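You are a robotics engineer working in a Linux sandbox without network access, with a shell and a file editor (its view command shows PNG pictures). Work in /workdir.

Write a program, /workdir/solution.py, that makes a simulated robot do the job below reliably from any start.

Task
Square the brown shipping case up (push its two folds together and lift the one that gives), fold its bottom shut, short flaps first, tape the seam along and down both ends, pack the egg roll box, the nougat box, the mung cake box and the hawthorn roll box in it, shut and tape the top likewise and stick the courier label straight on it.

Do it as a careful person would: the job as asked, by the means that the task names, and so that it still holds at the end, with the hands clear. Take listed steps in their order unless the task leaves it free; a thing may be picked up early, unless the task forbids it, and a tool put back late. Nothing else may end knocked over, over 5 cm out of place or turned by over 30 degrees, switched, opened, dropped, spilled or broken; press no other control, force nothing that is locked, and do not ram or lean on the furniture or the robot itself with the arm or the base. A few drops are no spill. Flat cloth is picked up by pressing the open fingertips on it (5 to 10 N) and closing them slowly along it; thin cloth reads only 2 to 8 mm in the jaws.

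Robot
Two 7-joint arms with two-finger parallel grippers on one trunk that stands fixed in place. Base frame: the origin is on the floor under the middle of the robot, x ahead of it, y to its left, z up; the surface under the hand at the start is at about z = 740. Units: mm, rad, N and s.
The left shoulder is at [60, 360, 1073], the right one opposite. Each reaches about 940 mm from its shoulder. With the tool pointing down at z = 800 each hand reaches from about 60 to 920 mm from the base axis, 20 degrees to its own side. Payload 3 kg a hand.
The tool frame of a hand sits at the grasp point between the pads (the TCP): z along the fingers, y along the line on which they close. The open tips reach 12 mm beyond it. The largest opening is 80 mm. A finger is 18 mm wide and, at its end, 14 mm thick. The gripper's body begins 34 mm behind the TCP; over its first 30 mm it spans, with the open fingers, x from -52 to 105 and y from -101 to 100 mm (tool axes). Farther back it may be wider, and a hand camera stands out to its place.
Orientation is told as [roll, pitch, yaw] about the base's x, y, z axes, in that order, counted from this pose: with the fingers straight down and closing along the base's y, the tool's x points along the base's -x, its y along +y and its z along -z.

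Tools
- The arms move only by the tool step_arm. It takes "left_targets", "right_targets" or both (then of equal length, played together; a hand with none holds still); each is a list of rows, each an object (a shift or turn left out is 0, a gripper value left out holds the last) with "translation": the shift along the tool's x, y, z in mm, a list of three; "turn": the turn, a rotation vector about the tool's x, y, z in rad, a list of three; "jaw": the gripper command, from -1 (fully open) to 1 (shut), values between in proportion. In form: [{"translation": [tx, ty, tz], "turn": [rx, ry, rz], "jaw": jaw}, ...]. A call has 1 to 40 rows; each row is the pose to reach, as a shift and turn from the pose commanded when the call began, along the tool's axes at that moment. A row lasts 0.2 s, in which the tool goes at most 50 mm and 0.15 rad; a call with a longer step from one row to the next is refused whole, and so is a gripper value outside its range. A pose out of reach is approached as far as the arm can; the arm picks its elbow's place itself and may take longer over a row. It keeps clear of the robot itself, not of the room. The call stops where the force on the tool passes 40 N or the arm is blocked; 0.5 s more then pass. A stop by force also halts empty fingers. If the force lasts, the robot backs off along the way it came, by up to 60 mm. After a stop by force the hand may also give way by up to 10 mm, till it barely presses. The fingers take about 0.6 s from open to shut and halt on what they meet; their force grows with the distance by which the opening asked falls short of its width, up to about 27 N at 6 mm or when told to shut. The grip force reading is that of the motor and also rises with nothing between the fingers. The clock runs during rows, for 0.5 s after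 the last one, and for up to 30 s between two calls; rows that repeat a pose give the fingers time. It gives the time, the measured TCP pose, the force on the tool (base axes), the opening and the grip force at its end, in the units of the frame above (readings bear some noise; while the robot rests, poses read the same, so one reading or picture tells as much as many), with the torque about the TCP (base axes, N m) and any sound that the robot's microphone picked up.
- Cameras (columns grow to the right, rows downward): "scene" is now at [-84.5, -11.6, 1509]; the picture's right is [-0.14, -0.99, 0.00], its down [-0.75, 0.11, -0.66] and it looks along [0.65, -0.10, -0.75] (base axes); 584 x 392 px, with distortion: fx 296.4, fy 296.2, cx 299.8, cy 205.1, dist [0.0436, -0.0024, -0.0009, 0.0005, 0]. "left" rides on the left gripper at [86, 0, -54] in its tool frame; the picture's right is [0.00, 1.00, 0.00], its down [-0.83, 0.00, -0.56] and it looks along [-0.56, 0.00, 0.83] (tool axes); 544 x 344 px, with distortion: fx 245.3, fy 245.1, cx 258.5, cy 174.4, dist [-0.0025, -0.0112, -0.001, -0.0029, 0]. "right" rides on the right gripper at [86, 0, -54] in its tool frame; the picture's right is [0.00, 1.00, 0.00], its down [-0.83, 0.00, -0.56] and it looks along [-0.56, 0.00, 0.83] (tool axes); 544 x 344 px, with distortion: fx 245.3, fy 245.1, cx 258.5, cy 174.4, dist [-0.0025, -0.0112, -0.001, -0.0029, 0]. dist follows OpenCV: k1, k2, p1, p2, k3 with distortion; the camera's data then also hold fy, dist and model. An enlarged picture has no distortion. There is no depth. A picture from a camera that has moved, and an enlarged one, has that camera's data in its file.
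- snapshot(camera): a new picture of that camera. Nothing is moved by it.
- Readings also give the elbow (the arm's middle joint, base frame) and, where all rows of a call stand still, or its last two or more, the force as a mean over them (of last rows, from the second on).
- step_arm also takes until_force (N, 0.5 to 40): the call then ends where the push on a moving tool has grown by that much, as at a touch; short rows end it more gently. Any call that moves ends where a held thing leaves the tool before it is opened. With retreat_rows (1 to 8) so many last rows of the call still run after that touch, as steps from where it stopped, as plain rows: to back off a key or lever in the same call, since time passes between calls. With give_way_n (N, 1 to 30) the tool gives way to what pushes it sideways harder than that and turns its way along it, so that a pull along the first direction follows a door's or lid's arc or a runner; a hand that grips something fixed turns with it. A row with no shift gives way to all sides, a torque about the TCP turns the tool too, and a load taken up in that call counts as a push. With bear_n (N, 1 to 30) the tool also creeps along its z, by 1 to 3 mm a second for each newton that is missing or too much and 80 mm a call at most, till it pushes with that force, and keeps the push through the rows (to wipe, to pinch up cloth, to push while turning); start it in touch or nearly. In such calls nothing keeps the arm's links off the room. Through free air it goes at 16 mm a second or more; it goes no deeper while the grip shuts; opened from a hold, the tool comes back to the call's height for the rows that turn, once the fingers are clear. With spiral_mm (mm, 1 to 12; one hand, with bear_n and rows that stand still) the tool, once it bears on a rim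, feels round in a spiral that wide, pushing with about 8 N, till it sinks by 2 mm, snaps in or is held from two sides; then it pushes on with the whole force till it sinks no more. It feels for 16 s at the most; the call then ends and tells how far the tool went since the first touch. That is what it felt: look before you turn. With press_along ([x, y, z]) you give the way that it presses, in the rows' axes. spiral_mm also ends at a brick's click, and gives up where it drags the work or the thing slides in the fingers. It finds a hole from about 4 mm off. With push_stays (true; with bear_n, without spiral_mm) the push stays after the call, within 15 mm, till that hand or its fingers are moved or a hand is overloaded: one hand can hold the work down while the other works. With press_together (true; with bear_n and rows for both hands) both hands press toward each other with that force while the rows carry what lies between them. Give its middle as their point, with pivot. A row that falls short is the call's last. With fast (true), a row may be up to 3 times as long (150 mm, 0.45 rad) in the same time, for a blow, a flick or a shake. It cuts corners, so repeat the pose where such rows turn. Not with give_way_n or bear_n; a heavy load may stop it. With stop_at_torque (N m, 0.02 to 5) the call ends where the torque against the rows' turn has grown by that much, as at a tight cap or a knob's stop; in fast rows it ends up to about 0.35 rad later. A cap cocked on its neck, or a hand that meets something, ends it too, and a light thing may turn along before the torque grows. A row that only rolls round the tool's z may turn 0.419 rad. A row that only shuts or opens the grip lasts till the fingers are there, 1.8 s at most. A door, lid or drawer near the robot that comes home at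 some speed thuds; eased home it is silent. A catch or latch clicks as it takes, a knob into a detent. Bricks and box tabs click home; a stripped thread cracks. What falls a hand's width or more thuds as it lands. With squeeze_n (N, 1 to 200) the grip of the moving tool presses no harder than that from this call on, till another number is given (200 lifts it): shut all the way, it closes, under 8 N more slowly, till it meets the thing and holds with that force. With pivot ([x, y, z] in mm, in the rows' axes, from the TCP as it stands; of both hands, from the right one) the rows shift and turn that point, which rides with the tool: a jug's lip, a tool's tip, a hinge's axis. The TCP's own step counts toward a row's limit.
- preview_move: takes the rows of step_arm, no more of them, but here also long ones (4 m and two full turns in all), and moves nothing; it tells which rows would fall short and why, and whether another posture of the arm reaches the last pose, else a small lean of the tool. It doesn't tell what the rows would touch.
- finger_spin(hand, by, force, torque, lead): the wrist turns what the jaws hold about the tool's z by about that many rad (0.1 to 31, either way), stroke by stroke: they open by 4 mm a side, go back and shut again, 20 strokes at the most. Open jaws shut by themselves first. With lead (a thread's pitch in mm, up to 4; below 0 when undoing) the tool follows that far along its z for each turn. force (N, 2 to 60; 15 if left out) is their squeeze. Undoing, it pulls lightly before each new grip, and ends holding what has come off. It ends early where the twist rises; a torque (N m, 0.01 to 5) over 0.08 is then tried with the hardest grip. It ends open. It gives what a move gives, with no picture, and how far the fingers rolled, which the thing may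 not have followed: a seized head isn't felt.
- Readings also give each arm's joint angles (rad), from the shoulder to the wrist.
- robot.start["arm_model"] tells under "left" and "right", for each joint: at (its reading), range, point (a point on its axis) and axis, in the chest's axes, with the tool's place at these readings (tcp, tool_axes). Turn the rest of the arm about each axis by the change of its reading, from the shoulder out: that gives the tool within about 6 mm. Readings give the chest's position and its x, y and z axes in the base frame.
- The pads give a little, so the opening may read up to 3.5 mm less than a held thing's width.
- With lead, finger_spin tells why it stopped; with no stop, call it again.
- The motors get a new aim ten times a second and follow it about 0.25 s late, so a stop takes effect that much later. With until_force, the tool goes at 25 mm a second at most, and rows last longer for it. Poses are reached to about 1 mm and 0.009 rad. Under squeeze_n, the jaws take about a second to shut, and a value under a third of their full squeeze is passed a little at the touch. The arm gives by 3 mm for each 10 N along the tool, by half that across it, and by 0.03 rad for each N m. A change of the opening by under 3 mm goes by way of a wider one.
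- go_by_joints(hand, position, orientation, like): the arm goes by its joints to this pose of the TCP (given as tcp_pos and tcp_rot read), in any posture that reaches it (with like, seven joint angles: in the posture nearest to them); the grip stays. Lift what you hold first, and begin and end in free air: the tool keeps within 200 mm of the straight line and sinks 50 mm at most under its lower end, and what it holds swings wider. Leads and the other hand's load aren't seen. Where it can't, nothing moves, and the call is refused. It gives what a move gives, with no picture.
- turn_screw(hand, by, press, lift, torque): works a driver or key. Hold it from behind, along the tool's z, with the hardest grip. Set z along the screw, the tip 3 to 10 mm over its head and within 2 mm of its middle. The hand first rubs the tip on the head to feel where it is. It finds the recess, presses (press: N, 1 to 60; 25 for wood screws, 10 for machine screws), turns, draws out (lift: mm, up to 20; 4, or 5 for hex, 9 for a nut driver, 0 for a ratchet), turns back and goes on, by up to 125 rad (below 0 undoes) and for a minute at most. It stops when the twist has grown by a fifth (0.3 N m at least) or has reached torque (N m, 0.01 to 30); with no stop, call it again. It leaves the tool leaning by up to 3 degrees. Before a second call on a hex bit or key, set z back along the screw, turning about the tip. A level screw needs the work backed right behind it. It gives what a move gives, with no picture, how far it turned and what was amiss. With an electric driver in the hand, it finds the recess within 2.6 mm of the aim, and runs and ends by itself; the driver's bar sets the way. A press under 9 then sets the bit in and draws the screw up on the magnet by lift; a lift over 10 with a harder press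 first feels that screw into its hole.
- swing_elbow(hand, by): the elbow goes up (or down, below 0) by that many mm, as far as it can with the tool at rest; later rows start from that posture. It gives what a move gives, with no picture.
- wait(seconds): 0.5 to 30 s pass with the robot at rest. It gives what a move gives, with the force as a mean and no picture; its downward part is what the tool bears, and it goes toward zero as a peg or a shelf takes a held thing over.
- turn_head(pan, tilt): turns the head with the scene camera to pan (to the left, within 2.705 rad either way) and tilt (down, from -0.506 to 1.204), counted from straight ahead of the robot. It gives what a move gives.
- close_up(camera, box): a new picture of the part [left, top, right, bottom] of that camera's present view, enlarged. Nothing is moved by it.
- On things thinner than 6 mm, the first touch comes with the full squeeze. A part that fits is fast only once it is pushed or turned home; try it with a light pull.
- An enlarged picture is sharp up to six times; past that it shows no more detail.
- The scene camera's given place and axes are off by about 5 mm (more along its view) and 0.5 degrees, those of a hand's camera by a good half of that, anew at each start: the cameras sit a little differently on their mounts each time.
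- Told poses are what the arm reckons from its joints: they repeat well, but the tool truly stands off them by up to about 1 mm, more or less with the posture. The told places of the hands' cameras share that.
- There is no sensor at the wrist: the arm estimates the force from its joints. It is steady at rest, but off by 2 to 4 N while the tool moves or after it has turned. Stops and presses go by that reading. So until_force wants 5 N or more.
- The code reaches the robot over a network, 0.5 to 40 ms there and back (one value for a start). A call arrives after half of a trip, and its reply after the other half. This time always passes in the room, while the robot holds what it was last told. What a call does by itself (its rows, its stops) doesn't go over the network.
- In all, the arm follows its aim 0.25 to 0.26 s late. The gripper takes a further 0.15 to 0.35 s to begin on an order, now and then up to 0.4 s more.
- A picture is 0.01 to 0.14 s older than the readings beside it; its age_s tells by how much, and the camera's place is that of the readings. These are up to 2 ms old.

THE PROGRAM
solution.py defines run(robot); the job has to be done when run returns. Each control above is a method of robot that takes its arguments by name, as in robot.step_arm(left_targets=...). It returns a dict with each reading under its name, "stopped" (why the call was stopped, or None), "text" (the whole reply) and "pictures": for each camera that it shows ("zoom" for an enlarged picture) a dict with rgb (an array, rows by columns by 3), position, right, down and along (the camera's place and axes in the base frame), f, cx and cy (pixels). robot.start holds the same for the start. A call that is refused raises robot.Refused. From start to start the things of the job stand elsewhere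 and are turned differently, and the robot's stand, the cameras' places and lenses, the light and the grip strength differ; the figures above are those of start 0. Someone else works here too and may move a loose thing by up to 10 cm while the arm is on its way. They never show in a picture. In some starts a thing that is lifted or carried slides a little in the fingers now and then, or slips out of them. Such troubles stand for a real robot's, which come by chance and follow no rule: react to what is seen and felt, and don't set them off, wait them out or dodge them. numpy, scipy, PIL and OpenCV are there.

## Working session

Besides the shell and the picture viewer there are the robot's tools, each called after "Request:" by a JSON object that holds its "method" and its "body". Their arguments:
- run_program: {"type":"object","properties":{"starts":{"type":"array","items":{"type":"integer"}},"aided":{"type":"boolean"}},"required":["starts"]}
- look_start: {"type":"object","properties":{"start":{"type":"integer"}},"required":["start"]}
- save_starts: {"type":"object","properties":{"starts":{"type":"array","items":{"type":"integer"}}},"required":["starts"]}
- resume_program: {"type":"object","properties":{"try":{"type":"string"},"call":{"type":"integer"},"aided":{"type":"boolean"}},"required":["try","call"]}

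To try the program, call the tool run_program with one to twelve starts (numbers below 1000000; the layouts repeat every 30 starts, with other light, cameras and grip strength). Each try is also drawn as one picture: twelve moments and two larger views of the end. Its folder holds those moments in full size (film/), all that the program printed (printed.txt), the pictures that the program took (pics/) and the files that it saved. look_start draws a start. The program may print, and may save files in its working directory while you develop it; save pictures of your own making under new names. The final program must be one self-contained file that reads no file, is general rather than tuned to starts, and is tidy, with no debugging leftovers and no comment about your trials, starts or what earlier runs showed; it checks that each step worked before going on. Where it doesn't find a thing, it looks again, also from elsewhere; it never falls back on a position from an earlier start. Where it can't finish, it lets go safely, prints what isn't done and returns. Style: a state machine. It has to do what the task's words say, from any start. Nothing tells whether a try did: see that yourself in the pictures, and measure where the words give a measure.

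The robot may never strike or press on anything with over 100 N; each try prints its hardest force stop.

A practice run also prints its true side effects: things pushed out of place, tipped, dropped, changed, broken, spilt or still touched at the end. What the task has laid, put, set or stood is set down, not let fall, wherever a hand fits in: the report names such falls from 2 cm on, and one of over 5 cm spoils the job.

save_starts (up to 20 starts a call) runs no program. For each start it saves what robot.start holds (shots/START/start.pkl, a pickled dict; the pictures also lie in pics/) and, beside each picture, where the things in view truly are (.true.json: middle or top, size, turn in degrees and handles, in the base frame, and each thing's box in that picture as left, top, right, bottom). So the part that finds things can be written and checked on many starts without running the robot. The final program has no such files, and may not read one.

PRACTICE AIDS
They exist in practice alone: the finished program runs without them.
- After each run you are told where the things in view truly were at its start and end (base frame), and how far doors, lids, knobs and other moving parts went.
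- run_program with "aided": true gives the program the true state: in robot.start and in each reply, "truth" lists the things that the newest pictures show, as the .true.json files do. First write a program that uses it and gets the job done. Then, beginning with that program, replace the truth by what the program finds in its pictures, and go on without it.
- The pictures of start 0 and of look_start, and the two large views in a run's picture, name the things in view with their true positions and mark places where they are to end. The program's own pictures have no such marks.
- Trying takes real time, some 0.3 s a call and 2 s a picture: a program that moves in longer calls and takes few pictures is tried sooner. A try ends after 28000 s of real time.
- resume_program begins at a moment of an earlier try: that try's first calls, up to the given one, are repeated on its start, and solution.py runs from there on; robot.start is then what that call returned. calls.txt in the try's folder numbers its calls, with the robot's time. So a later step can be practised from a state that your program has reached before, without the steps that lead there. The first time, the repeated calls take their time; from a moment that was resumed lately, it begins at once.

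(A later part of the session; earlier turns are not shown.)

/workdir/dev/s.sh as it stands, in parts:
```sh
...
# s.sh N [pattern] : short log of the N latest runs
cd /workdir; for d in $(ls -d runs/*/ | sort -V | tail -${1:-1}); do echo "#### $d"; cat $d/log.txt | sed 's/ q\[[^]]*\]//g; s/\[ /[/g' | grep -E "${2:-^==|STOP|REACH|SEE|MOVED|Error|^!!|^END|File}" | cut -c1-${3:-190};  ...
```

Request:
{"method": "run_program", "body": {"starts": [2,3,6,10,12,13,14,15,16,17], "aided": true}}

```text
start 2: the program ran to its end; ended at 1118 s after 541 calls; force stops 0; side effects: none; picture: runs/073_start2/film.png
truly, at the start (base frame, mm): egg roll box middle [758.0, 6.0, 767.0], turned 149.0 degrees; brown shipping case inside top [436.0, -193.0, 818.0], turned -105.0 degrees; nougat box middle [805.0, 75.0, 763.0], turned 144.0 degrees; mung cake box middle [660.0, 72.0, 765.0], turned 143.0 degrees; hawthorn roll box middle [708.0, 141.0, 766.0], turned 148.0 degrees; courier label middle [756.0, -147.0, 815.0], turned -98.0 degrees; brown shipping case front top flap middle [565.0, -228.0, 742.0], turned to 0.0 degrees (shut 90.0, open 0.0); brown shipping case left top flap middle [570.0, -193.0, 748.0], turned to 0.0 degrees (shut 90.0, open 0.0); brown shipping case left wall middle [488.0, -171.0, 748.0], turned to 2.0 degrees (shut 90.0, open 0.0); brown shipping case back top flap middle [525.0, -373.0, 751.0], turned to 0.0 degrees (shut 90.0, open 0.0); brown shipping case back wall middle [439.0, -349.0, 751.0], turned to 178.0 degrees (shut 90.0, open 0.0); brown shipping case left bottom flap middle [406.0, -148.0, 748.0], turned to 0.0 degrees (shut 90.0, open 0.0); brown shipping case front bottom flap middle [393.0, -181.0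, 742.0], turned to 0.0 degrees (shut 90.0, open 0.0); brown shipping case back bottom flap middle [353.0, -325.0, 751.0], turned to 0.0 degrees (shut 90.0, open 0.0); red tape gun middle [550.0, -521.0, 769.0], turned 6.0 degrees; label feeder middle [794.0, -152.0, 777.0], turned -98.0 degrees
truly, at the end (base frame, mm): brown shipping case middle [454.0, -152.0, 792.0], turned -90.0 degrees; courier label middle [416.0, -149.0, 845.0], turned 0.0 degrees; red tape gun middle [545.0, -517.0, 769.0], turned 6.0 degrees; brown shipping case right top flap middle [377.0, -226.0, 839.0], turned to 89.8 degrees (shut 90.0, open 0.0); brown shipping case right wall middle [377.0, -265.0, 792.0], turned to 89.4 degrees (shut 90.0, open 0.0); brown shipping case front top flap middle [416.0, -152.0, 843.0], turned to 90.1 degrees (shut 90.0, open 0.0); brown shipping case back top flap middle [339.0, -153.0, 843.0], turned to 89.9 degrees (shut 90.0, open 0.0); brown shipping case back wall middle [301.0, -153.0, 792.0], turned to 90.6 degrees (shut 90.0, open 0.0)
truly, parts that move: brown shipping case front top flap turns from 90 (shut) to 0 (open) degrees: 0 at the start, -87.1 to 90.5 on the way, 90.1 at the end; brown shipping case left top flap turns from 90 (shut) to 0 (open) degrees: 0 at the start, -59.6 to 105.2 on the way, 89.8 at the end; brown shipping case left wall turns from 90 (shut) to 0 (open) degrees: 2 at the start, 2 to 134.6 on the way, 89.4 at the end; brown shipping case back top flap turns from 90 (shut) to 0 (open) degrees: 0 at the start, -86.8 to 90.2 on the way, 89.9 at the end; brown shipping case back wall turns from 90 (shut) to 0 (open) degrees: 178 at the start, 45.4 to 178 on the way, 90.6 at the end; brown shipping case left bottom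 flap turns from 90 (shut) to 0 (open) degrees: 0 at the start, 0 to 117.5 on the way, 89.7 at the end; brown shipping case front bottom flap turns from 90 (shut) to 0 (open) degrees: 0 at the start, -63.4 to 90.3 on the way, 90 at the end; brown shipping case back bottom flap turns from 90 (shut) to 0 (open) degrees: 0 at the start, -64 to 90.4 on the way, 90 at the end
Setback while taping the bottom: the right arm finds no way to put its elbow out.

start 3: the program ran to its end; ended at 976 s after 463 calls; force stops 0; side effects: none; picture: runs/073_start3/film.png
truly, at the start (base frame, mm): brown shipping case middle [496.0, -64.0, 742.0], turned -123.0 degrees; egg roll box middle [496.0, 334.0, 767.0], turned -109.0 degrees; brown shipping case inside top [459.0, -40.0, 818.0], turned -123.0 degrees; nougat box middle [418.0, 365.0, 763.0], turned -114.0 degrees; mung cake box middle [452.0, 224.0, 765.0], turned -115.0 degrees; hawthorn roll box middle [374.0, 256.0, 766.0], turned -110.0 degrees; courier label middle [698.0, -9.0, 815.0], turned -80.0 degrees; green order tray middle [435.0, 295.0, 746.0], turned 158.0 degrees; brown shipping case left top flap middle [586.0, -82.0, 748.0], turned to 0.0 degrees (shut 90.0, open 0.0); brown shipping case left wall middle [515.0, -35.0, 748.0], turned to 2.0 degrees (shut 90.0, open 0.0); brown shipping case front top flap middle [570.0, -113.0, 742.0], turned to 0.0 degrees (shut 90.0, open 0.0); brown shipping case left bottom flap middle [444.0, 12.0, 748.0], turned to 0.0 degrees (shut 90.0, open 0.0); brown shipping case back top flap middle [488.0, -238.0, 751.0], turned to 0.0 degrees (shut 90.0, open 0.0); brown shipping case back wall middle [414.0, -190.0, 751.0], turned to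 178.0 degrees (shut 90.0, open 0.0); brown shipping case front bottom flap middle [422.0, -16.0, 742.0], turned to 0.0 degrees (shut 90.0, open 0.0); brown shipping case back bottom flap middle [340.0, -141.0, 751.0], turned to 0.0 degrees (shut 90.0, open 0.0)
truly, at the end (base frame, mm): brown shipping case middle [454.0, -149.0, 792.0], turned -91.0 degrees; courier label middle [413.0, -150.0, 845.0], turned -1.0 degrees; red tape gun middle [461.0, -417.0, 769.0], turned -11.0 degrees; green order tray middle [435.0, 295.0, 746.0], turned 158.0 degrees; brown shipping case right top flap middle [375.0, -225.0, 839.0], turned to 89.8 degrees (shut 90.0, open 0.0); brown shipping case right wall middle [376.0, -263.0, 792.0], turned to 87.5 degrees (shut 90.0, open 0.0); brown shipping case front top flap middle [416.0, -149.0, 843.0], turned to 90.1 degrees (shut 90.0, open 0.0); brown shipping case back top flap middle [339.0, -154.0, 843.0], turned to 89.9 degrees (shut 90.0, open 0.0); shipping case leaflet middle [789.0, -375.0, 873.0], turned -99.0 degrees; brown shipping case back wall middle [301.0, -153.0, 792.0], turned to 92.5 degrees (shut 90.0, open 0.0)
truly, parts that move: brown shipping case left top flap turns from 90 (shut) to 0 (open) degrees: 0 at the start, -57.9 to 105.3 on the way, 89.8 at the end; brown shipping case left wall turns from 90 (shut) to 0 (open) degrees: 2 at the start, 2 to 134.6 on the way, 87.5 at the end; brown shipping case front top flap turns from 90 (shut) to 0 (open) degrees: 0 at the start, -87.3 to 90.4 on the way, 90.1 at the end; brown shipping case left bottom flap turns from 90 (shut) to 0 (open) degrees: 0 at the start, 0 to 116.9 on the way, 89.7 at the end; brown shipping case back top flap turns from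 90 (shut) to 0 (open) degrees: 0 at the start, -87.5 to 90.1 on the way, 89.9 at the end; brown shipping case back wall turns from 90 (shut) to 0 (open) degrees: 178 at the start, 45.4 to 178 on the way, 92.5 at the end; brown shipping case front bottom flap turns from 90 (shut) to 0 (open) degrees: 0 at the start, -64 to 90.3 on the way, 90 at the end; brown shipping case back bottom flap turns from 90 (shut) to 0 (open) degrees: 0 at the start, -64 to 90.4 on the way, 90 at the end

start 6: the program ran to its end; ended at 1003 s after 481 calls; force stops 0; side effects: none; picture: runs/073_start6/film.png
truly, at the start (base frame, mm): egg roll box middle [805.0, 77.0, 767.0], turned -168.0 degrees; brown shipping case inside top [458.0, -171.0, 818.0], turned -71.0 degrees; nougat box middle [792.0, 160.0, 763.0], turned -173.0 degrees; mung cake box middle [688.0, 59.0, 765.0], turned -174.0 degrees; hawthorn roll box middle [676.0, 142.0, 766.0], turned -169.0 degrees; courier label middle [686.0, -171.0, 815.0], turned -77.0 degrees; green order tray middle [740.0, 109.0, 746.0], turned 99.0 degrees; brown shipping case back wall middle [549.0, -298.0, 751.0], turned to 178.0 degrees (shut 90.0, open 0.0); brown shipping case left wall middle [488.0, -123.0, 748.0], turned to 2.0 degrees (shut 90.0, open 0.0); brown shipping case back bottom flap middle [465.0, -327.0, 751.0], turned to 0.0 degrees (shut 90.0, open 0.0); brown shipping case front bottom flap middle [416.0, -185.0, 742.0], turned to 0.0 degrees (shut 90.0, open 0.0); brown shipping case left bottom flap middle [408.0, -151.0, 748.0], turned to 0.0 degrees (shut 90.0, open 0.0); brown shipping case back top flap middle [633.0, -269.0, 751.0], turned to 0.0 degrees (shut 90.0, open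 0.0); brown shipping case front top flap middle [584.0, -127.0, 742.0], turned to 0.0 degrees (shut 90.0, open 0.0); brown shipping case left top flap middle [569.0, -95.0, 748.0], turned to 0.0 degrees (shut 90.0, open 0.0); label feeder middle [723.0, -163.0, 777.0], turned -77.0 degrees
truly, at the end (base frame, mm): brown shipping case middle [453.0, -148.0, 792.0], turned -90.0 degrees; courier label middle [414.0, -148.0, 845.0], turned 0.0 degrees; red tape gun middle [553.0, -517.0, 769.0], turned -17.0 degrees; brown shipping case right top flap middle [374.0, -225.0, 839.0], turned to 89.8 degrees (shut 90.0, open 0.0); brown shipping case right wall middle [376.0, -263.0, 792.0], turned to 87.5 degrees (shut 90.0, open 0.0); brown shipping case front top flap middle [414.0, -148.0, 843.0], turned to 90.1 degrees (shut 90.0, open 0.0); brown shipping case back top flap middle [337.0, -154.0, 843.0], turned to 89.8 degrees (shut 90.0, open 0.0); brown shipping case back wall middle [299.0, -154.0, 792.0], turned to 92.5 degrees (shut 90.0, open 0.0)
truly, parts that move: brown shipping case back wall turns from 90 (shut) to 0 (open) degrees: 178 at the start, 45.5 to 178 on the way, 92.5 at the end; brown shipping case left wall turns from 90 (shut) to 0 (open) degrees: 2 at the start, 2 to 134.5 on the way, 87.5 at the end; brown shipping case back bottom flap turns from 90 (shut) to 0 (open) degrees: 0 at the start, -63.7 to 90.4 on the way, 90 at the end; brown shipping case front bottom flap turns from 90 (shut) to 0 (open) degrees: 0 at the start, -63.5 to 90.3 on the way, 90 at the end; brown shipping case left bottom flap turns from 90 (shut) to 0 (open) degrees: 0 at the start, 0 to 116.6 on the way, 89.7 at the end; brown shipping case back top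 flap turns from 90 (shut) to 0 (open) degrees: 0 at the start, -86.9 to 90.1 on the way, 89.8 at the end; brown shipping case front top flap turns from 90 (shut) to 0 (open) degrees: 0 at the start, -87 to 90.4 on the way, 90.1 at the end; brown shipping case left top flap turns from 90 (shut) to 0 (open) degrees: 0 at the start, -64.8 to 105.5 on the way, 89.8 at the end

start 10: the program ran to its end; ended at 973 s after 452 calls; force stops 0; side effects: none; picture: runs/073_start10/film.png
truly, at the start (base frame, mm): egg roll box middle [633.0, 158.0, 767.0], turned -145.0 degrees; brown shipping case inside top [443.0, -161.0, 818.0], turned -80.0 degrees; nougat box middle [589.0, 229.0, 763.0], turned -150.0 degrees; mung cake box middle [533.0, 95.0, 765.0], turned -151.0 degrees; hawthorn roll box middle [489.0, 166.0, 766.0], turned -146.0 degrees; courier label middle [678.0, -115.0, 815.0], turned -95.0 degrees; brown shipping case back top flap middle [599.0, -287.0, 751.0], turned to 0.0 degrees (shut 90.0, open 0.0); brown shipping case back wall middle [512.0, -302.0, 751.0], turned to 178.0 degrees (shut 90.0, open 0.0); green order tray middle [561.0, 162.0, 746.0], turned 122.0 degrees; brown shipping case front top flap middle [574.0, -139.0, 742.0], turned to 0.0 degrees (shut 90.0, open 0.0); brown shipping case left top flap middle [564.0, -105.0, 748.0], turned to 0.0 degrees (shut 90.0, open 0.0); label feeder middle [716.0, -118.0, 777.0], turned -95.0 degrees; brown shipping case left wall middle [481.0, -119.0, 748.0], turned to 2.0 degrees (shut 90.0, open 0.0); brown shipping case back bottom flap middle [424.0, -317.0, 751.0], turned to 0.0 degrees (shut 90.0, open 0.0); brown shipping case front bottom flap middle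 [399.0, -169.0, 742.0], turned to 0.0 degrees (shut 90.0, open 0.0); brown shipping case left bottom flap middle [397.0, -134.0, 748.0], turned to 0.0 degrees (shut 90.0, open 0.0)
truly, at the end (base frame, mm): brown shipping case middle [453.0, -148.0, 792.0], turned -90.0 degrees; courier label middle [416.0, -149.0, 846.0], turned 0.0 degrees; red tape gun middle [428.0, -520.0, 769.0], turned 6.0 degrees; brown shipping case right top flap middle [375.0, -225.0, 839.0], turned to 89.8 degrees (shut 90.0, open 0.0); brown shipping case right wall middle [376.0, -263.0, 792.0], turned to 87.5 degrees (shut 90.0, open 0.0); green order tray middle [561.0, 162.0, 746.0], turned 122.0 degrees; brown shipping case front top flap middle [415.0, -148.0, 843.0], turned to 90.1 degrees (shut 90.0, open 0.0); brown shipping case back top flap middle [338.0, -154.0, 843.0], turned to 89.8 degrees (shut 90.0, open 0.0); shipping case leaflet middle [804.0, -434.0, 873.0], turned -86.0 degrees; brown shipping case back wall middle [300.0, -154.0, 792.0], turned to 92.5 degrees (shut 90.0, open 0.0); brown shipping case front bottom flap middle [415.0, -148.0, 742.0], turned to 90.0 degrees (shut 90.0, open 0.0)
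truly, parts that move: brown shipping case back top flap turns from 90 (shut) to 0 (open) degrees: 0 at the start, -87 to 90.3 on the way, 89.8 at the end; brown shipping case back wall turns from 90 (shut) to 0 (open) degrees: 178 at the start, 45.6 to 178 on the way, 92.5 at the end; brown shipping case front top flap turns from 90 (shut) to 0 (open) degrees: 0 at the start, -87.3 to 90.4 on the way, 90.1 at the end; brown shipping case left top flap turns from 90 (shut) to 0 (open) degrees: 0 at the start, -64.4 to 105.7 on the way, 89.8 at the end; brown shipping case left wall turns from 90 (shut) to 0 (open) degrees: 2 at the start, 2 to 134.4 on the way, 87.5 at the end; brown shipping case back bottom flap turns from 90 (shut) to 0 (open) degrees: 0 at the start, -63.1 to 90.4 on the way, 90 at the end; brown shipping case front bottom flap turns from 90 (shut) to 0 (open) degrees: 0 at the start, -62.8 to 90.2 on the way, 90 at the end; brown shipping case left bottom flap turns from 90 (shut) to 0 (open) degrees: 0 at the start, 0 to 116.7 on the way, 89.7 at the end

start 12: the program ran to its end; ended at 1142 s after 538 calls; force stops 0; side effects: none; picture: runs/073_start12/film.png
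truly, at the start (base frame, mm): brown shipping case middle [502.0, -144.0, 742.0], turned -92.0 degrees; egg roll box middle [466.0, 271.0, 767.0], turned -29.0 degrees; brown shipping case inside top [457.0, -143.0, 818.0], turned -92.0 degrees; nougat box middle [421.0, 200.0, 763.0], turned -34.0 degrees; mung cake box middle [566.0, 209.0, 765.0], turned -35.0 degrees; hawthorn roll box middle [522.0, 138.0, 766.0], turned -30.0 degrees; courier label middle [763.0, -51.0, 815.0], turned -93.0 degrees; brown shipping case back top flap middle [587.0, -296.0, 751.0], turned to 0.0 degrees (shut 90.0, open 0.0); green order tray middle [494.0, 205.0, 746.0], turned -122.0 degrees; brown shipping case front top flap middle [591.0, -146.0, 742.0], turned to 0.0 degrees (shut 90.0, open 0.0); brown shipping case left top flap middle [588.0, -111.0, 748.0], turned to 0.0 degrees (shut 90.0, open 0.0); brown shipping case back wall middle [498.0, -294.0, 751.0], turned to 178.0 degrees (shut 90.0, open 0.0); brown shipping case left wall middle [503.0, -109.0, 748.0], turned to 2.0 degrees (shut 90.0, open 0.0); shipping case leaflet middle [867.0, -355.0, 873.0], turned -95.0 degrees; brown shipping case back bottom flap middle [409.0, -291.0, 751.0], turned to 0.0 degrees (shut 90.0, open 0.0); label feeder middle [801.0, -53.0, 777.0], turned -93.0 degrees
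truly, at the end (base frame, mm): brown shipping case middle [455.0, -146.0, 792.0], turned -90.0 degrees; courier label middle [414.0, -146.0, 845.0], turned 0.0 degrees; red tape gun middle [512.0, -467.0, 769.0], turned -4.0 degrees; brown shipping case right top flap middle [376.0, -223.0, 839.0], turned to 89.7 degrees (shut 90.0, open 0.0); green order tray middle [494.0, 205.0, 746.0], turned -122.0 degrees; brown shipping case right wall middle [377.0, -261.0, 792.0], turned to 87.4 degrees (shut 90.0, open 0.0); brown shipping case front top flap middle [416.0, -146.0, 843.0], turned to 90.0 degrees (shut 90.0, open 0.0); brown shipping case back top flap middle [339.0, -152.0, 843.0], turned to 89.8 degrees (shut 90.0, open 0.0); brown shipping case back wall middle [301.0, -152.0, 792.0], turned to 92.6 degrees (shut 90.0, open 0.0)
truly, parts that move: brown shipping case back top flap turns from 90 (shut) to 0 (open) degrees: 0 at the start, -87.3 to 90.3 on the way, 89.8 at the end; brown shipping case front top flap turns from 90 (shut) to 0 (open) degrees: 0 at the start, -87.4 to 90.4 on the way, 90 at the end; brown shipping case left top flap turns from 90 (shut) to 0 (open) degrees: 0 at the start, -66.3 to 106.1 on the way, 89.7 at the end; brown shipping case back wall turns from 90 (shut) to 0 (open) degrees: 178 at the start, 45.7 to 178 on the way, 92.6 at the end; brown shipping case left wall turns from 90 (shut) to 0 (open) degrees: 2 at the start, 2 to 134.3 on the way, 87.4 at the end; brown shipping case back bottom flap turns from 90 (shut) to 0 (open) degrees: 0 at the start, -64 to 90.4 on the way, 90 at the end; brown shipping case right bottom flap turns from 90 (shut) to 0 (open) degrees: -0 at the start, -0 to 118 on the way, 89.7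 at the end; brown shipping case front bottom flap turns from 90 (shut) to 0 (open) degrees: 0 at the start, -62.9 to 90.3 on the way, 90 at the end
Setback while taping the top: the tape was not cut.

start 13: the program ran to its end; ended at 1034 s after 499 calls; force stops 0; side effects: none; picture: runs/073_start13/film.png
truly, at the start (base frame, mm): brown shipping case middle [463.0, -182.0, 742.0], turned -99.0 degrees; egg roll box middle [628.0, 230.0, 767.0], turned 127.0 degrees; brown shipping case inside top [419.0, -175.0, 818.0], turned -99.0 degrees; nougat box middle [698.0, 277.0, 763.0], turned 122.0 degrees; mung cake box middle [563.0, 328.0, 765.0], turned 121.0 degrees; hawthorn roll box middle [632.0, 375.0, 766.0], turned 126.0 degrees; courier label middle [713.0, -46.0, 815.0], turned -95.0 degrees; shipping case leaflet middle [803.0, -383.0, 873.0], turned -90.0 degrees; brown shipping case left top flap middle [553.0, -160.0, 748.0], turned to 0.0 degrees (shut 90.0, open 0.0); brown shipping case front top flap middle [551.0, -196.0, 742.0], turned to 0.0 degrees (shut 90.0, open 0.0); green order tray middle [630.0, 303.0, 746.0], turned 34.0 degrees; brown shipping case back top flap middle [528.0, -344.0, 751.0], turned to 0.0 degrees (shut 90.0, open 0.0); label feeder middle [751.0, -50.0, 777.0], turned -95.0 degrees; brown shipping case left wall middle [469.0, -147.0, 748.0], turned to 2.0 degrees (shut 90.0, open 0.0); brown shipping case back wall middle [440.0, -330.0, 751.0], turned to 178.0 degrees (shut 90.0, open 0.0); brown shipping case left bottom flap middle [385.0, -134.0, 748.0], turned to 0.0 degrees (shut 90.0, open 0.0)
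truly, at the end (base frame, mm): brown shipping case middle [455.0, -148.0, 792.0], turned -91.0 degrees; courier label middle [416.0, -147.0, 845.0], turned -1.0 degrees; red tape gun middle [436.0, -505.0, 769.0], turned -10.0 degrees; brown shipping case right top flap middle [376.0, -224.0, 839.0], turned to 89.8 degrees (shut 90.0, open 0.0); brown shipping case right wall middle [377.0, -262.0, 792.0], turned to 87.8 degrees (shut 90.0, open 0.0); green order tray middle [630.0, 302.0, 746.0], turned 34.0 degrees; brown shipping case front top flap middle [417.0, -148.0, 843.0], turned to 90.1 degrees (shut 90.0, open 0.0); brown shipping case back top flap middle [340.0, -153.0, 843.0], turned to 89.9 degrees (shut 90.0, open 0.0); brown shipping case back wall middle [301.0, -152.0, 792.0], turned to 92.2 degrees (shut 90.0, open 0.0); shipping case leaflet middle [803.0, -383.0, 873.0], turned -90.0 degrees; brown shipping case front bottom flap middle [417.0, -148.0, 742.0], turned to 90.0 degrees (shut 90.0, open 0.0)
truly, parts that move: brown shipping case left top flap turns from 90 (shut) to 0 (open) degrees: 0 at the start, -58.2 to 104.6 on the way, 89.8 at the end; brown shipping case front top flap turns from 90 (shut) to 0 (open) degrees: 0 at the start, -86.7 to 90.4 on the way, 90.1 at the end; brown shipping case back top flap turns from 90 (shut) to 0 (open) degrees: 0 at the start, -86.8 to 90.2 on the way, 89.9 at the end; brown shipping case left wall turns from 90 (shut) to 0 (open) degrees: 2 at the start, 2 to 134.6 on the way, 87.8 at the end; brown shipping case back wall turns from 90 (shut) to 0 (open) degrees: 178 at the start, 45.4 to 178 on the way, 92.2 at the end; brown shipping case left bottom flap turns from 90 (shut) to 0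 (open) degrees: 0 at the start, 0 to 116 on the way, 89.7 at the end; brown shipping case back bottom flap turns from 90 (shut) to 0 (open) degrees: 0 at the start, -63.4 to 90.4 on the way, 90 at the end; brown shipping case front bottom flap turns from 90 (shut) to 0 (open) degrees: 0 at the start, -63.6 to 90.3 on the way, 90 at the end
Setback while taping the bottom: the right arm finds no way to put its elbow out.

start 14: the program ran to its end; ended at 948 s after 450 calls; force stops 0; side effects: none; picture: runs/073_start14/film.png
truly, at the start (base frame, mm): egg roll box middle [503.0, 123.0, 767.0], turned 48.0 degrees; brown shipping case inside top [390.0, -191.0, 818.0], turned -67.0 degrees; nougat box middle [563.0, 63.0, 763.0], turned 43.0 degrees; mung cake box middle [587.0, 206.0, 765.0], turned 42.0 degrees; hawthorn roll box middle [646.0, 146.0, 766.0], turned 47.0 degrees; courier label middle [673.0, -94.0, 815.0], turned -91.0 degrees; brown shipping case back top flap middle [570.0, -278.0, 751.0], turned to 0.0 degrees (shut 90.0, open 0.0); green order tray middle [575.0, 134.0, 746.0], turned -45.0 degrees; brown shipping case back wall middle [488.0, -312.0, 751.0], turned to 178.0 degrees (shut 90.0, open 0.0); shipping case leaflet middle [791.0, -431.0, 873.0], turned -86.0 degrees; label feeder middle [711.0, -94.0, 777.0], turned -91.0 degrees; brown shipping case front top flap middle [513.0, -140.0, 742.0], turned to 0.0 degrees (shut 90.0, open 0.0); brown shipping case left top flap middle [496.0, -109.0, 748.0], turned to 0.0 degrees (shut 90.0, open 0.0); brown shipping case back bottom flap middle [406.0, -346.0, 751.0], turned to 0.0 degrees (shut 90.0, open 0.0); brown shipping case left wall middle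 [417.0, -141.0, 748.0], turned to 2.0 degrees (shut 90.0, open 0.0); brown shipping case front bottom flap middle [349.0, -208.0, 742.0], turned to 0.0 degrees (shut 90.0, open 0.0)
truly, at the end (base frame, mm): brown shipping case middle [454.0, -147.0, 792.0], turned -90.0 degrees; courier label middle [414.0, -148.0, 845.0], turned -1.0 degrees; red tape gun middle [498.0, -568.0, 769.0], turned -27.0 degrees; brown shipping case right top flap middle [376.0, -224.0, 839.0], turned to 89.7 degrees (shut 90.0, open 0.0); brown shipping case right wall middle [377.0, -262.0, 792.0], turned to 87.5 degrees (shut 90.0, open 0.0); brown shipping case front top flap middle [416.0, -147.0, 843.0], turned to 90.0 degrees (shut 90.0, open 0.0); green order tray middle [575.0, 134.0, 746.0], turned -45.0 degrees; brown shipping case back top flap middle [339.0, -153.0, 843.0], turned to 89.7 degrees (shut 90.0, open 0.0); shipping case leaflet middle [791.0, -431.0, 873.0], turned -86.0 degrees; brown shipping case back wall middle [301.0, -153.0, 792.0], turned to 92.5 degrees (shut 90.0, open 0.0)
truly, parts that move: brown shipping case back top flap turns from 90 (shut) to 0 (open) degrees: 0 at the start, -87.3 to 90.3 on the way, 89.7 at the end; brown shipping case back wall turns from 90 (shut) to 0 (open) degrees: 178 at the start, 45.7 to 178 on the way, 92.5 at the end; brown shipping case front top flap turns from 90 (shut) to 0 (open) degrees: 0 at the start, -87.4 to 90.4 on the way, 90 at the end; brown shipping case left top flap turns from 90 (shut) to 0 (open) degrees: 0 at the start, -59.4 to 105.5 on the way, 89.7 at the end; brown shipping case back bottom flap turns from 90 (shut) to 0 (open) degrees: 0 at the start, -63.9 to 90.4 on the way, 90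 at the end; brown shipping case left wall turns from 90 (shut) to 0 (open) degrees: 2 at the start, 2 to 134.3 on the way, 87.5 at the end; brown shipping case front bottom flap turns from 90 (shut) to 0 (open) degrees: 0 at the start, -63.9 to 90.2 on the way, 90 at the end; brown shipping case left bottom flap turns from 90 (shut) to 0 (open) degrees: 0 at the start, 0 to 117.2 on the way, 89.7 at the end

start 15: the program ran to its end; ended at 889 s after 440 calls; force stops 0; side effects: none; picture: runs/073_start15/film.png
truly, at the start (base frame, mm): brown shipping case middle [456.0, -35.0, 742.0], turned -85.0 degrees; egg roll box middle [571.0, 351.0, 767.0], turned -60.0 degrees; brown shipping case inside top [411.0, -39.0, 818.0], turned -85.0 degrees; nougat box middle [496.0, 313.0, 763.0], turned -65.0 degrees; mung cake box middle [624.0, 245.0, 765.0], turned -66.0 degrees; hawthorn roll box middle [549.0, 207.0, 766.0], turned -61.0 degrees; courier label middle [672.0, 4.0, 815.0], turned -101.0 degrees; brown shipping case back top flap middle [558.0, -176.0, 751.0], turned to 0.0 degrees (shut 90.0, open 0.0); brown shipping case back wall middle [470.0, -184.0, 751.0], turned to 178.0 degrees (shut 90.0, open 0.0); green order tray middle [560.0, 279.0, 746.0], turned -153.0 degrees; brown shipping case back bottom flap middle [381.0, -193.0, 751.0], turned to 0.0 degrees (shut 90.0, open 0.0); brown shipping case front top flap middle [544.0, -27.0, 742.0], turned to 0.0 degrees (shut 90.0, open 0.0); brown shipping case left top flap middle [537.0, 8.0, 748.0], turned to 0.0 degrees (shut 90.0, open 0.0); brown shipping case left wall middle [452.0, 0.0, 748.0], turned to 2.0 degrees (shut 90.0, open 0.0); brown shipping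 case front bottom flap middle [367.0, -43.0, 742.0], turned to 0.0 degrees (shut 90.0, open 0.0); shipping case leaflet middle [796.0, -310.0, 873.0], turned -91.0 degrees
truly, at the end (base frame, mm): brown shipping case middle [407.0, -123.0, 866.0], turned -118.0 degrees; egg roll box middle [571.0, 351.0, 767.0], turned -60.0 degrees; brown shipping case inside top [474.0, -160.0, 911.0], turned -118.0 degrees; nougat box middle [496.0, 313.0, 763.0], turned -65.0 degrees; mung cake box middle [624.0, 245.0, 765.0], turned -66.0 degrees; hawthorn roll box middle [549.0, 207.0, 766.0], turned -61.0 degrees; courier label middle [672.0, 4.0, 815.0], turned -101.0 degrees; brown shipping case right wall middle [419.0, -261.0, 866.0], turned to 87.4 degrees (shut 90.0, open 0.0); brown shipping case right bottom flap middle [439.0, -228.0, 913.0], turned to 89.8 degrees (shut 90.0, open 0.0); red tape gun middle [483.0, -481.0, 769.0], turned -18.0 degrees; brown shipping case back bottom flap middle [505.0, -184.0, 917.0], turned to 90.0 degrees (shut 90.0, open 0.0); green order tray middle [560.0, 279.0, 746.0], turned -153.0 degrees; brown shipping case right top flap middle [419.0, -261.0, 782.0], turned to -0.0 degrees (shut 90.0, open 0.0); brown shipping case back wall middle [539.0, -202.0, 866.0], turned to 92.6 degrees (shut 90.0, open 0.0); brown shipping case front bottom flap middle [440.0, -141.0, 917.0], turned to 90.1 degrees (shut 90.0, open 0.0); brown shipping case back top flap middle [538.0, -201.0, 778.0], turned to 1.5 degrees (shut 90.0, open 0.0)
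truly, parts that move: brown shipping case back top flap turns from 90 (shut) to 0 (open) degrees: 0 at the start, 0 to 3.1 on the way, 1.5 at the end; brown shipping case back wall turns from 90 (shut) to 0 (open) degrees: 178 at the start, 45.3 to 178 on the way, 92.6 at the end; brown shipping case back bottom flap turns from 90 (shut) to 0 (open) degrees: 0 at the start, -63.9 to 90.4 on the way, 90 at the end; brown shipping case front top flap turns from 90 (shut) to 0 (open) degrees: 0 at the start, -0.1 to 1.2 on the way, 0.1 at the end; brown shipping case left top flap turns from 90 (shut) to 0 (open) degrees: 0 at the start, 0 to 0 on the way, 0 at the end; brown shipping case left wall turns from 90 (shut) to 0 (open) degrees: 2 at the start, 2 to 134.7 on the way, 87.4 at the end; brown shipping case front bottom flap turns from 90 (shut) to 0 (open) degrees: 0 at the start, -63.4 to 90.3 on the way, 90.1 at the end; brown shipping case right bottom flap turns from 90 (shut) to 0 (open) degrees: -0 at the start, -0 to 116 on the way, 89.8 at the end
Setback while taping the bottom: the tape does not run down the right end.
Setback while taping the bottom: the tape did not take.
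Setback while taping the bottom: the right arm finds no way to put its elbow out.
Setback while taping the bottom: the tape does not run down the right end.
Not done: taping the bottom, turning the case upright, opening the top, packing the boxes, folding the top shut, taping the top, sticking the label on.

start 16: the program ran to its end; ended at 980 s after 464 calls; force stops 0; side effects: none; picture: runs/073_start16/film.png
truly, at the start (base frame, mm): brown shipping case middle [475.0, -178.0, 742.0], turned -97.0 degrees; egg roll box middle [624.0, 137.0, 767.0], turned -135.0 degrees; brown shipping case inside top [431.0, -172.0, 818.0], turned -97.0 degrees; nougat box middle [568.0, 200.0, 763.0], turned -140.0 degrees; mung cake box middle [536.0, 58.0, 765.0], turned -141.0 degrees; hawthorn roll box middle [480.0, 121.0, 766.0], turned -136.0 degrees; courier label middle [662.0, -160.0, 815.0], turned -90.0 degrees; brown shipping case back top flap middle [544.0, -338.0, 751.0], turned to 0.0 degrees (shut 90.0, open 0.0); green order tray middle [552.0, 129.0, 746.0], turned 132.0 degrees; label feeder middle [700.0, -160.0, 777.0], turned -90.0 degrees; brown shipping case front top flap middle [563.0, -189.0, 742.0], turned to 0.0 degrees (shut 90.0, open 0.0); brown shipping case back wall middle [456.0, -326.0, 751.0], turned to 178.0 degrees (shut 90.0, open 0.0); brown shipping case left top flap middle [564.0, -154.0, 748.0], turned to 0.0 degrees (shut 90.0, open 0.0); shipping case leaflet middle [821.0, -460.0, 873.0], turned -90.0 degrees; brown shipping case left wall middle [479.0, -143.0, 748.0], turned to 2.0 degrees (shut 90.0, open 0.0); brown shipping case back bottom flap middle [368.0, -315.0, 751.0], turned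 to 0.0 degrees (shut 90.0, open 0.0)
truly, at the end (base frame, mm): brown shipping case middle [453.0, -147.0, 792.0], turned -90.0 degrees; courier label middle [415.0, -147.0, 845.0], turned 0.0 degrees; red tape gun middle [468.0, -593.0, 769.0], turned 0.0 degrees; brown shipping case right top flap middle [375.0, -224.0, 839.0], turned to 89.7 degrees (shut 90.0, open 0.0); brown shipping case right wall middle [376.0, -262.0, 792.0], turned to 87.5 degrees (shut 90.0, open 0.0); green order tray middle [552.0, 129.0, 746.0], turned 132.0 degrees; brown shipping case front top flap middle [415.0, -147.0, 843.0], turned to 90.0 degrees (shut 90.0, open 0.0); brown shipping case back top flap middle [338.0, -153.0, 843.0], turned to 89.8 degrees (shut 90.0, open 0.0); brown shipping case back wall middle [300.0, -153.0, 792.0], turned to 92.5 degrees (shut 90.0, open 0.0); shipping case leaflet middle [821.0, -460.0, 873.0], turned -90.0 degrees; brown shipping case front bottom flap middle [415.0, -147.0, 742.0], turned to 90.0 degrees (shut 90.0, open 0.0)
truly, parts that move: brown shipping case back top flap turns from 90 (shut) to 0 (open) degrees: 0 at the start, -87.9 to 90.3 on the way, 89.8 at the end; brown shipping case front top flap turns from 90 (shut) to 0 (open) degrees: 0 at the start, -87.1 to 90.4 on the way, 90 at the end; brown shipping case back wall turns from 90 (shut) to 0 (open) degrees: 178 at the start, 45.5 to 178 on the way, 92.5 at the end; brown shipping case left top flap turns from 90 (shut) to 0 (open) degrees: 0 at the start, -62.6 to 105.7 on the way, 89.7 at the end; brown shipping case left wall turns from 90 (shut) to 0 (open) degrees: 2 at the start, 2 to 134.5 on the way, 87.5 at the end; brown shipping case back bottom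 flap turns from 90 (shut) to 0 (open) degrees: 0 at the start, -63.6 to 90.4 on the way, 90 at the end; brown shipping case front bottom flap turns from 90 (shut) to 0 (open) degrees: 0 at the start, -63.5 to 90.3 on the way, 90 at the end; brown shipping case right bottom flap turns from 90 (shut) to 0 (open) degrees: -0 at the start, -0 to 116.8 on the way, 89.7 at the end

start 17: the program ran to its end; ended at 1272 s after 593 calls; force stops 0; side effects: none; picture: runs/073_start17/film.png
truly, at the start (base frame, mm): brown shipping case middle [544.0, -30.0, 742.0], turned -98.0 degrees; egg roll box middle [593.0, 333.0, 767.0], turned 9.0 degrees; brown shipping case inside top [500.0, -24.0, 818.0], turned -98.0 degrees; nougat box middle [602.0, 249.0, 763.0], turned 4.0 degrees; mung cake box middle [710.0, 345.0, 765.0], turned 3.0 degrees; hawthorn roll box middle [719.0, 262.0, 766.0], turned 8.0 degrees; courier label middle [712.0, -60.0, 815.0], turned -90.0 degrees; label feeder middle [750.0, -60.0, 777.0], turned -90.0 degrees; brown shipping case back top flap middle [612.0, -191.0, 751.0], turned to 0.0 degrees (shut 90.0, open 0.0); brown shipping case back wall middle [524.0, -178.0, 751.0], turned to 178.0 degrees (shut 90.0, open 0.0); brown shipping case front top flap middle [632.0, -42.0, 742.0], turned to 0.0 degrees (shut 90.0, open 0.0); brown shipping case left top flap middle [633.0, -7.0, 748.0], turned to 0.0 degrees (shut 90.0, open 0.0); brown shipping case left wall middle [549.0, 5.0, 748.0], turned to 2.0 degrees (shut 90.0, open 0.0); shipping case leaflet middle [871.0, -360.0, 873.0], turned -90.0 degrees; green order tray middle [656.0, 297.0, 746.0], turned -84.0 degrees; brown shipping case back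 bottom flap middle [436.0, -166.0, 751.0], turned to 0.0 degrees (shut 90.0, open 0.0)
truly, at the end (base frame, mm): brown shipping case middle [455.0, -148.0, 792.0], turned -90.0 degrees; courier label middle [417.0, -147.0, 845.0], turned 0.0 degrees; red tape gun middle [523.0, -490.0, 769.0], turned 0.0 degrees; brown shipping case right top flap middle [376.0, -223.0, 839.0], turned to 89.7 degrees (shut 90.0, open 0.0); brown shipping case right wall middle [377.0, -262.0, 792.0], turned to 87.7 degrees (shut 90.0, open 0.0); green order tray middle [656.0, 297.0, 746.0], turned -84.0 degrees; brown shipping case front top flap middle [416.0, -147.0, 843.0], turned to 89.9 degrees (shut 90.0, open 0.0); brown shipping case back top flap middle [339.0, -152.0, 843.0], turned to 89.8 degrees (shut 90.0, open 0.0); brown shipping case back wall middle [301.0, -152.0, 792.0], turned to 92.3 degrees (shut 90.0, open 0.0)
truly, parts that move: brown shipping case back top flap turns from 90 (shut) to 0 (open) degrees: 0 at the start, -87.7 to 90.3 on the way, 89.8 at the end; brown shipping case back wall turns from 90 (shut) to 0 (open) degrees: 178 at the start, 45.2 to 178 on the way, 92.3 at the end; brown shipping case front top flap turns from 90 (shut) to 0 (open) degrees: 0 at the start, -87.4 to 90.4 on the way, 89.9 at the end; brown shipping case left top flap turns from 90 (shut) to 0 (open) degrees: 0 at the start, -58.4 to 105.7 on the way, 89.7 at the end; brown shipping case left wall turns from 90 (shut) to 0 (open) degrees: 2 at the start, 2 to 134.8 on the way, 87.7 at the end; brown shipping case back bottom flap turns from 90 (shut) to 0 (open) degrees: 0 at the start, -64.3 to 90.4 on the way, 90 at the end; brown shipping case left bottom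 flap turns from 90 (shut) to 0 (open) degrees: 0 at the start, 0 to 118.5 on the way, 89.7 at the end; brown shipping case right bottom flap turns from 90 (shut) to 0 (open) degrees: -0 at the start, -0 to 117.7 on the way, 89.7 at the end
Setback while taping the bottom: the right arm finds no way to put its elbow out.
Setback while taping the top: the tape was not cut.
```

```bash
cd /workdir; cp -r src dev/src_v3; for s in 2 13 15 17; do echo "### $s"; grep -E -B3 -A1 "REFUSED" runs/073_start$s/log.txt | cut -c1-260 | head -24; done
```

```text
### 2
122 SEE handle  [-1.8 -3. ] trueNone [] {'name': 'red tape gun', 'centre': [501.0, -625.0, 788.0], 'size': [307.0, 125.0, 58.0], 'yaw': -12.0, 'tilt': 0, 'foot_top_z': [759.0, 818.0], 'handles': [[406.0, -622.0, 788.0]]}
123 tape R[ 463.8 -634.9 1018.9] F[ 0. -0. -5.] g21.8 q[-0.4 -0.1 -0.2 2.3 -0. 0.9 -0.4] 
124 tape R[ 620.2 -299.9 1080.2] F[-1. 1. -4.] g21.8 q[-0.1 0. 0.2 2. -0. 1.1 0.6] 
!! REFUSED go_by_joints it found no way there; nothing moved
125 tape R[ 559.4 -400.1 1090.2] F[-1. 1. -4.] g21.8 q[-0.2 -0.2 0.1 2.2 0. 1.1 0.4] 
!! REFUSED go_by_joints it found no way there; nothing moved
126 tape R[ 519. -449.8 1070. ] F[-0. 1. -4.] g21.8 q[-0.2 -0.2 0. 2.3 0. 1. 0.3] 
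!! REFUSED go_by_joints it found no way there; nothing moved
!! Setback while taping the bottom: the right arm finds no way to put its elbow out.
### 13
122 SEE handle  [ -1.6 -10.5] trueNone [] {'name': 'red tape gun', 'centre': [500.0, -626.0, 788.0], 'size': [307.0, 125.0, 58.0], 'yaw': -12.0, 'tilt': 0, 'foot_top_z': [758.0, 819.0], 'handles': [[405.0, -624.0, 789.0]]}
123 tape R[ 462.9 -636.3 1019.1] F[ 0. 0. -4.] g21.9 q[-0.5 -0.1 -0.1 2.3 -0. 0.9 -0.4] 
124 tape R[ 619.5 -299.9 1079.7] F[-2. -1. -3.] g21.9 q[-0.1 0. 0.2 2. -0. 1.1 0.6] 
!! REFUSED go_by_joints it found no way there; nothing moved
125 tape R[ 559. -400. 1090.] F[-1. 1. -4.] g21.9 q[-0.2 -0.2 0.1 2.2 0. 1.1 0.4] 
!! REFUSED go_by_joints it found no way there; nothing moved
126 tape R[ 519.4 -449.6 1069.8] F[-2. -0. -4.] g21.9 q[-0.3 -0.2 0.1 2.3 0. 1. 0.3] 
!! REFUSED go_by_joints it found no way there; nothing moved
!! Setback while taping the bottom: the right arm finds no way to put its elbow out.
### 15
298 SEE handle  [ -1.7 -12. ] trueNone [] {'name': 'red tape gun', 'centre': [500.0, -626.0, 789.0], 'size': [307.0, 125.0, 58.0], 'yaw': -12.0, 'tilt': 0, 'foot_top_z': [759.0, 819.0], 'handles': [[405.0, -624.0, 789.0]]}
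299 tape R[ 462.4 -635.8 1018.6] F[ 1. 1. -5.] g22.0 q[-0.4 -0.1 -0.2 2.3 -0. 0.9 -0.4] 
300 tape R[ 619.4 -299.7 1079.4] F[ 0. -1. -5.] g22.0 q[-0.1 0. 0.2 2. -0. 1.1 0.6] 
!! REFUSED go_by_joints it found no way there; nothing moved
301 tape R[ 559.5 -400. 1090.3] F[-0. 2. -4.] g22.0 q[-0.2 -0.2 0.1 2.2 0. 1.1 0.4] 
!! REFUSED go_by_joints it found no way there; nothing moved
302 tape R[ 520.1 -449.9 1070.1] F[ 0. 1. -4.] g22.0 q[-0.2 -0.2 0. 2.3 0. 1. 0.3] 
!! REFUSED go_by_joints it found no way there; nothing moved
!! Setback while taping the bottom: the right arm finds no way to put its elbow out.
### 17
122 SEE handle  [ -2.2 -11.1] trueNone [] {'name': 'red tape gun', 'centre': [495.0, -625.0, 788.0], 'size': [307.0, 125.0, 58.0], 'yaw': -12.0, 'tilt': 0, 'foot_top_z': [758.0, 819.0], 'handles': [[400.0, -623.0, 789.0]]}
123 tape R[ 457.4 -635.2 1018.9] F[ 0. -0. -4.] g21.9 q[-0.5 -0.1 -0.1 2.4 -0. 0.9 -0.4] 
124 tape R[ 619.5 -300. 1079.5] F[-0. -1. -4.] g21.9 q[-0.1 0. 0.2 2. -0. 1.1 0.6] 
!! REFUSED go_by_joints it found no way there; nothing moved
125 tape R[ 559.6 -399.9 1090.3] F[ 0. -0. -4.] g21.9 q[-0.2 -0.2 0.1 2.2 0. 1.1 0.4] 
!! REFUSED go_by_joints it found no way there; nothing moved
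126 tape R[ 519.3 -449.8 1069.9] F[ 0. 0. -4.] g21.9 q[-0.3 -0.2 0.1 2.3 0. 1. 0.3] 
!! REFUSED go_by_joints it found no way there; nothing moved
!! Setback while taping the bottom: the right arm finds no way to put its elbow out.
```

```bash
cd /workdir && for s in 2 3 6 10 12 13 14 15 16 17; do echo "### $s"; grep -E "^[0-9]+ tape R|REFUSED" runs/073_start$s/log.txt | sed 's/F\[[^]]*\] g[0-9.]*//' | cut -c1-95 | awk '/REFUSED/{printf "X\n"; next} {print}' | grep -B1 -A1 -E "^X|q\[-1\.[12] 0\.[89] 1\.[67]" | grep -v "^--" | head -12; done | head -90
```

```text
### 2
124 tape R[ 620.2 -299.9 1080.2]  q[-0.1 0. 0.2 2. -0. 1.1 0.6] 
X
125 tape R[ 559.4 -400.1 1090.2]  q[-0.2 -0.2 0.1 2.2 0. 1.1 0.4] 
X
126 tape R[ 519. -449.8 1070. ]  q[-0.2 -0.2 0. 2.3 0. 1. 0.3] 
X
180 tape R[ 464.1 -634.1 1019.1]  q[-0.5 -0.1 -0.1 2.3 -0. 0.9 -0.4] 
181 tape R[ 619.7 -299.8 1080.2]  q[-0.1 0. 0.2 2. -0. 1.1 0.6] 
182 tape R[ 619.9 -299.8 1080.2]  q[-1.2 0.9 1.7 1.9 -0.9 1.5 1.2] 
183 tape R[ 565.5 12.2 1101.9]  q[-0.4 1.4 1.5 1.2 0.1 1.8 1.5] 
409 tape R[ 619.9 -299.7 1079.5]  q[-0.1 0. 0.2 2. -0. 1.1 0.6] 
410 tape R[ 619.6 -299.8 1080.3]  q[-1.2 0.9 1.7 1.9 -0.9 1.5 1.2] 
### 3
328 tape R[ 619.9 -299.6 1080. ]  q[-0.1 0. 0.2 2. -0. 1.1 0.7] 
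X
329 tape R[ 559.5 -399.7 1090.4]  q[-0.2 -0.2 0.1 2.2 0. 1.1 0.4] 
X
330 tape R[ 519.8 -449.5 1069.8]  q[-0.2 -0.2 0. 2.3 0. 1. 0.3] 
### 6
124 tape R[ 619.8 -299.4 1080. ]  q[-0.1 0. 0.2 2. -0. 1.1 0.6] 
125 tape R[ 619.6 -298.9 1079.7]  q[-1.2 0.9 1.7 1.9 -0.9 1.5 1.2] 
126 tape R[ 571.7 15.2 1101.7]  q[-0.3 1.4 1.5 1.1 0.1 1.8 1.5] 
349 tape R[ 620.1 -299.8 1080.2]  q[-0.1 0. 0.2 2. -0. 1.1 0.7] 
350 tape R[ 619.9 -299.7 1079.8]  q[-1.2 0.9 1.7 1.9 -0.9 1.4 1.2] 
351 tape R[ 571.7 2.1 1101.9]  q[-0.4 1.4 1.5 1.2 0.1 1.8 1.5] 
### 10
322 tape R[ 619.6 -299.4 1079.4]  q[-0.1 0. 0.2 2. -0. 1.1 0.7] 
323 tape R[ 619.1 -300.6 1079.6]  q[-1.2 0.9 1.7 1.9 -0.9 1.4 1.2] 
324 tape R[ 574.4 0.1 1101.8]  q[-0.4 1.4 1.5 1.2 0.1 1.8 1.5] 
### 12
320 tape R[ 619.9 -299.5 1080. ]  q[-0.1 0. 0.2 2. -0. 1.1 0.7] 
321 tape R[ 619.3 -300.2 1080.4]  q[-1.2 0.9 1.7 1.9 -0.9 1.4 1.3] 
322 tape R[ 571.6 0.8 1101.8]  q[-0.4 1.4 1.5 1.2 0.1 1.8 1.5] 
407 tape R[ 619.3 -300.1 1079.9]  q[-0.1 0. 0.2 2. -0. 1.1 0.7] 
408 tape R[ 620.3 -300.2 1080.3]  q[-1.2 0.9 1.7 1.9 -0.9 1.4 1.2] 
409 tape R[ 571.2 0. 1102. ]  q[-0.4 1.4 1.5 1.2 0.1 1.8 1.5] 
### 13
124 tape R[ 619.5 -299.9 1079.7]  q[-0.1 0. 0.2 2. -0. 1.1 0.6] 
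X
125 tape R[ 559. -400. 1090.]  q[-0.2 -0.2 0.1 2.2 0. 1.1 0.4] 
X
126 tape R[ 519.4 -449.6 1069.8]  q[-0.3 -0.2 0.1 2.3 0. 1. 0.3] 
X
170 tape R[ 464. -636.4 1018.7]  q[-0.4 -0.1 -0.2 2.3 -0. 0.9 -0.4] 
171 tape R[ 619.6 -300. 1080. ]  q[-0.1 0. 0.2 2. -0. 1.1 0.7] 
172 tape R[ 620. -300.6 1080.3]  q[-1.2 0.9 1.7 1.9 -0.9 1.4 1.3] 
173 tape R[ 575.1 3.4 1102. ]  q[-0.4 1.4 1.5 1.3 0.1 1.7 1.5] 
366 tape R[ 620. -300.4 1079.8]  q[-0.1 0. 0.2 2. -0. 1.1 0.7] 
367 tape R[ 620.6 -300. 1079.4]  q[-1.2 0.9 1.7 1.9 -0.9 1.5 1.2] 
### 14
124 tape R[ 620.2 -299.9 1080. ]  q[-0.1 0. 0.2 2. -0. 1.1 0.6] 
125 tape R[ 619.8 -300.7 1080.3]  q[-1.2 0.9 1.7 1.9 -0.9 1.5 1.2] 
126 tape R[ 568.9 15.7 1102.6]  q[-0.3 1.4 1.5 1.2 0.2 1.8 1.5] 
320 tape R[ 619.3 -299.9 1079.9]  q[-0.1 0. 0.2 2. -0. 1.1 0.6] 
321 tape R[ 619.2 -299.6 1080.3]  q[-1.2 0.9 1.7 1.9 -0.9 1.4 1.2] 
322 tape R[ 574.6 12. 1101.5]  q[-0.4 1.4 1.5 1.2 0.1 1.8 1.5] 
### 15
133 tape R[ 619.9 -300. 1080.1]  q[-0.1 0. 0.2 2. -0. 1.1 0.6] 
134 tape R[ 620. -299.9 1080.3]  q[-1.2 0.9 1.7 1.9 -0.9 1.5 1.2] 
135 tape R[ 568.8 12.2 1101.5]  q[-0.3 1.4 1.5 1.2 0.1 1.8 1.5] 
229 tape R[ 620.4 -299.7 1079.8]  q[-0.1 0. 0.2 2. -0. 1.1 0.6] 
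230 tape R[ 619.8 -300.5 1080.6]  q[-1.2 0.8 1.7 1.9 -0.8 1.4 1.2] 
231 tape R[ 569. 10.5 1102.4]  q[-0.3 1.5 1.5 1.2 0.1 1.8 1.5] 
300 tape R[ 619.4 -299.7 1079.4]  q[-0.1 0. 0.2 2. -0. 1.1 0.6] 
X
301 tape R[ 559.5 -400. 1090.3]  q[-0.2 -0.2 0.1 2.2 0. 1.1 0.4] 
X
302 tape R[ 520.1 -449.9 1070.1]  q[-0.2 -0.2 0. 2.3 0. 1. 0.3] 
X
### 16
133 tape R[ 619.9 -299.8 1079.7]  q[-0.1 0. 0.2 2. -0. 1.1 0.6] 
134 tape R[ 619.4 -300.4 1080. ]  q[-1.2 0.9 1.7 1.9 -0.9 1.5 1.2] 
135 tape R[ 570.8 11.6 1102.2]  q[-0.3 1.4 1.5 1.2 0.2 1.8 1.5] 
332 tape R[ 620.3 -300.6 1080.1]  q[-0.1 0. 0.2 2. -0. 1.1 0.7] 
333 tape R[ 620.3 -300. 1079.4]  q[-1.2 0.9 1.7 1.9 -0.9 1.4 1.2] 
334 tape R[ 574.8 5.1 1101.5]  q[-0.4 1.4 1.5 1.2 0.1 1.8 1.5] 
### 17
124 tape R[ 619.5 -300. 1079.5]  q[-0.1 0. 0.2 2. -0. 1.1 0.6] 
X
125 tape R[ 559.6 -399.9 1090.3]  q[-0.2 -0.2 0.1 2.2 0. 1.1 0.4] 
X
126 tape R[ 519.3 -449.8 1069.9]  q[-0.3 -0.2 0.1 2.3 0. 1. 0.3] 
X
170 tape R[ 459. -637. 1018.7]  q[-0.4 -0.1 -0.2 2.3 -0. 0.9 -0.4] 
171 tape R[ 619.9 -300.1 1080.3]  q[-0.1 0. 0.2 2. -0. 1.1 0.7] 
172 tape R[ 620.4 -300.2 1079.9]  q[-1.2 0.9 1.7 1.9 -0.9 1.4 1.3] 
173 tape R[ 572.6 4.3 1101.9]  q[-0.4 1.4 1.5 1.2 0.1 1.7 1.5] 
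369 tape R[ 619.4 -299.3 1080.1]  q[-0.1 0. 0.2 2. -0. 1.1 0.7] 
370 tape R[ 619.9 -300.4 1080.4]  q[-1.2 0.9 1.7 1.9 -0.9 1.5 1.2] 
```

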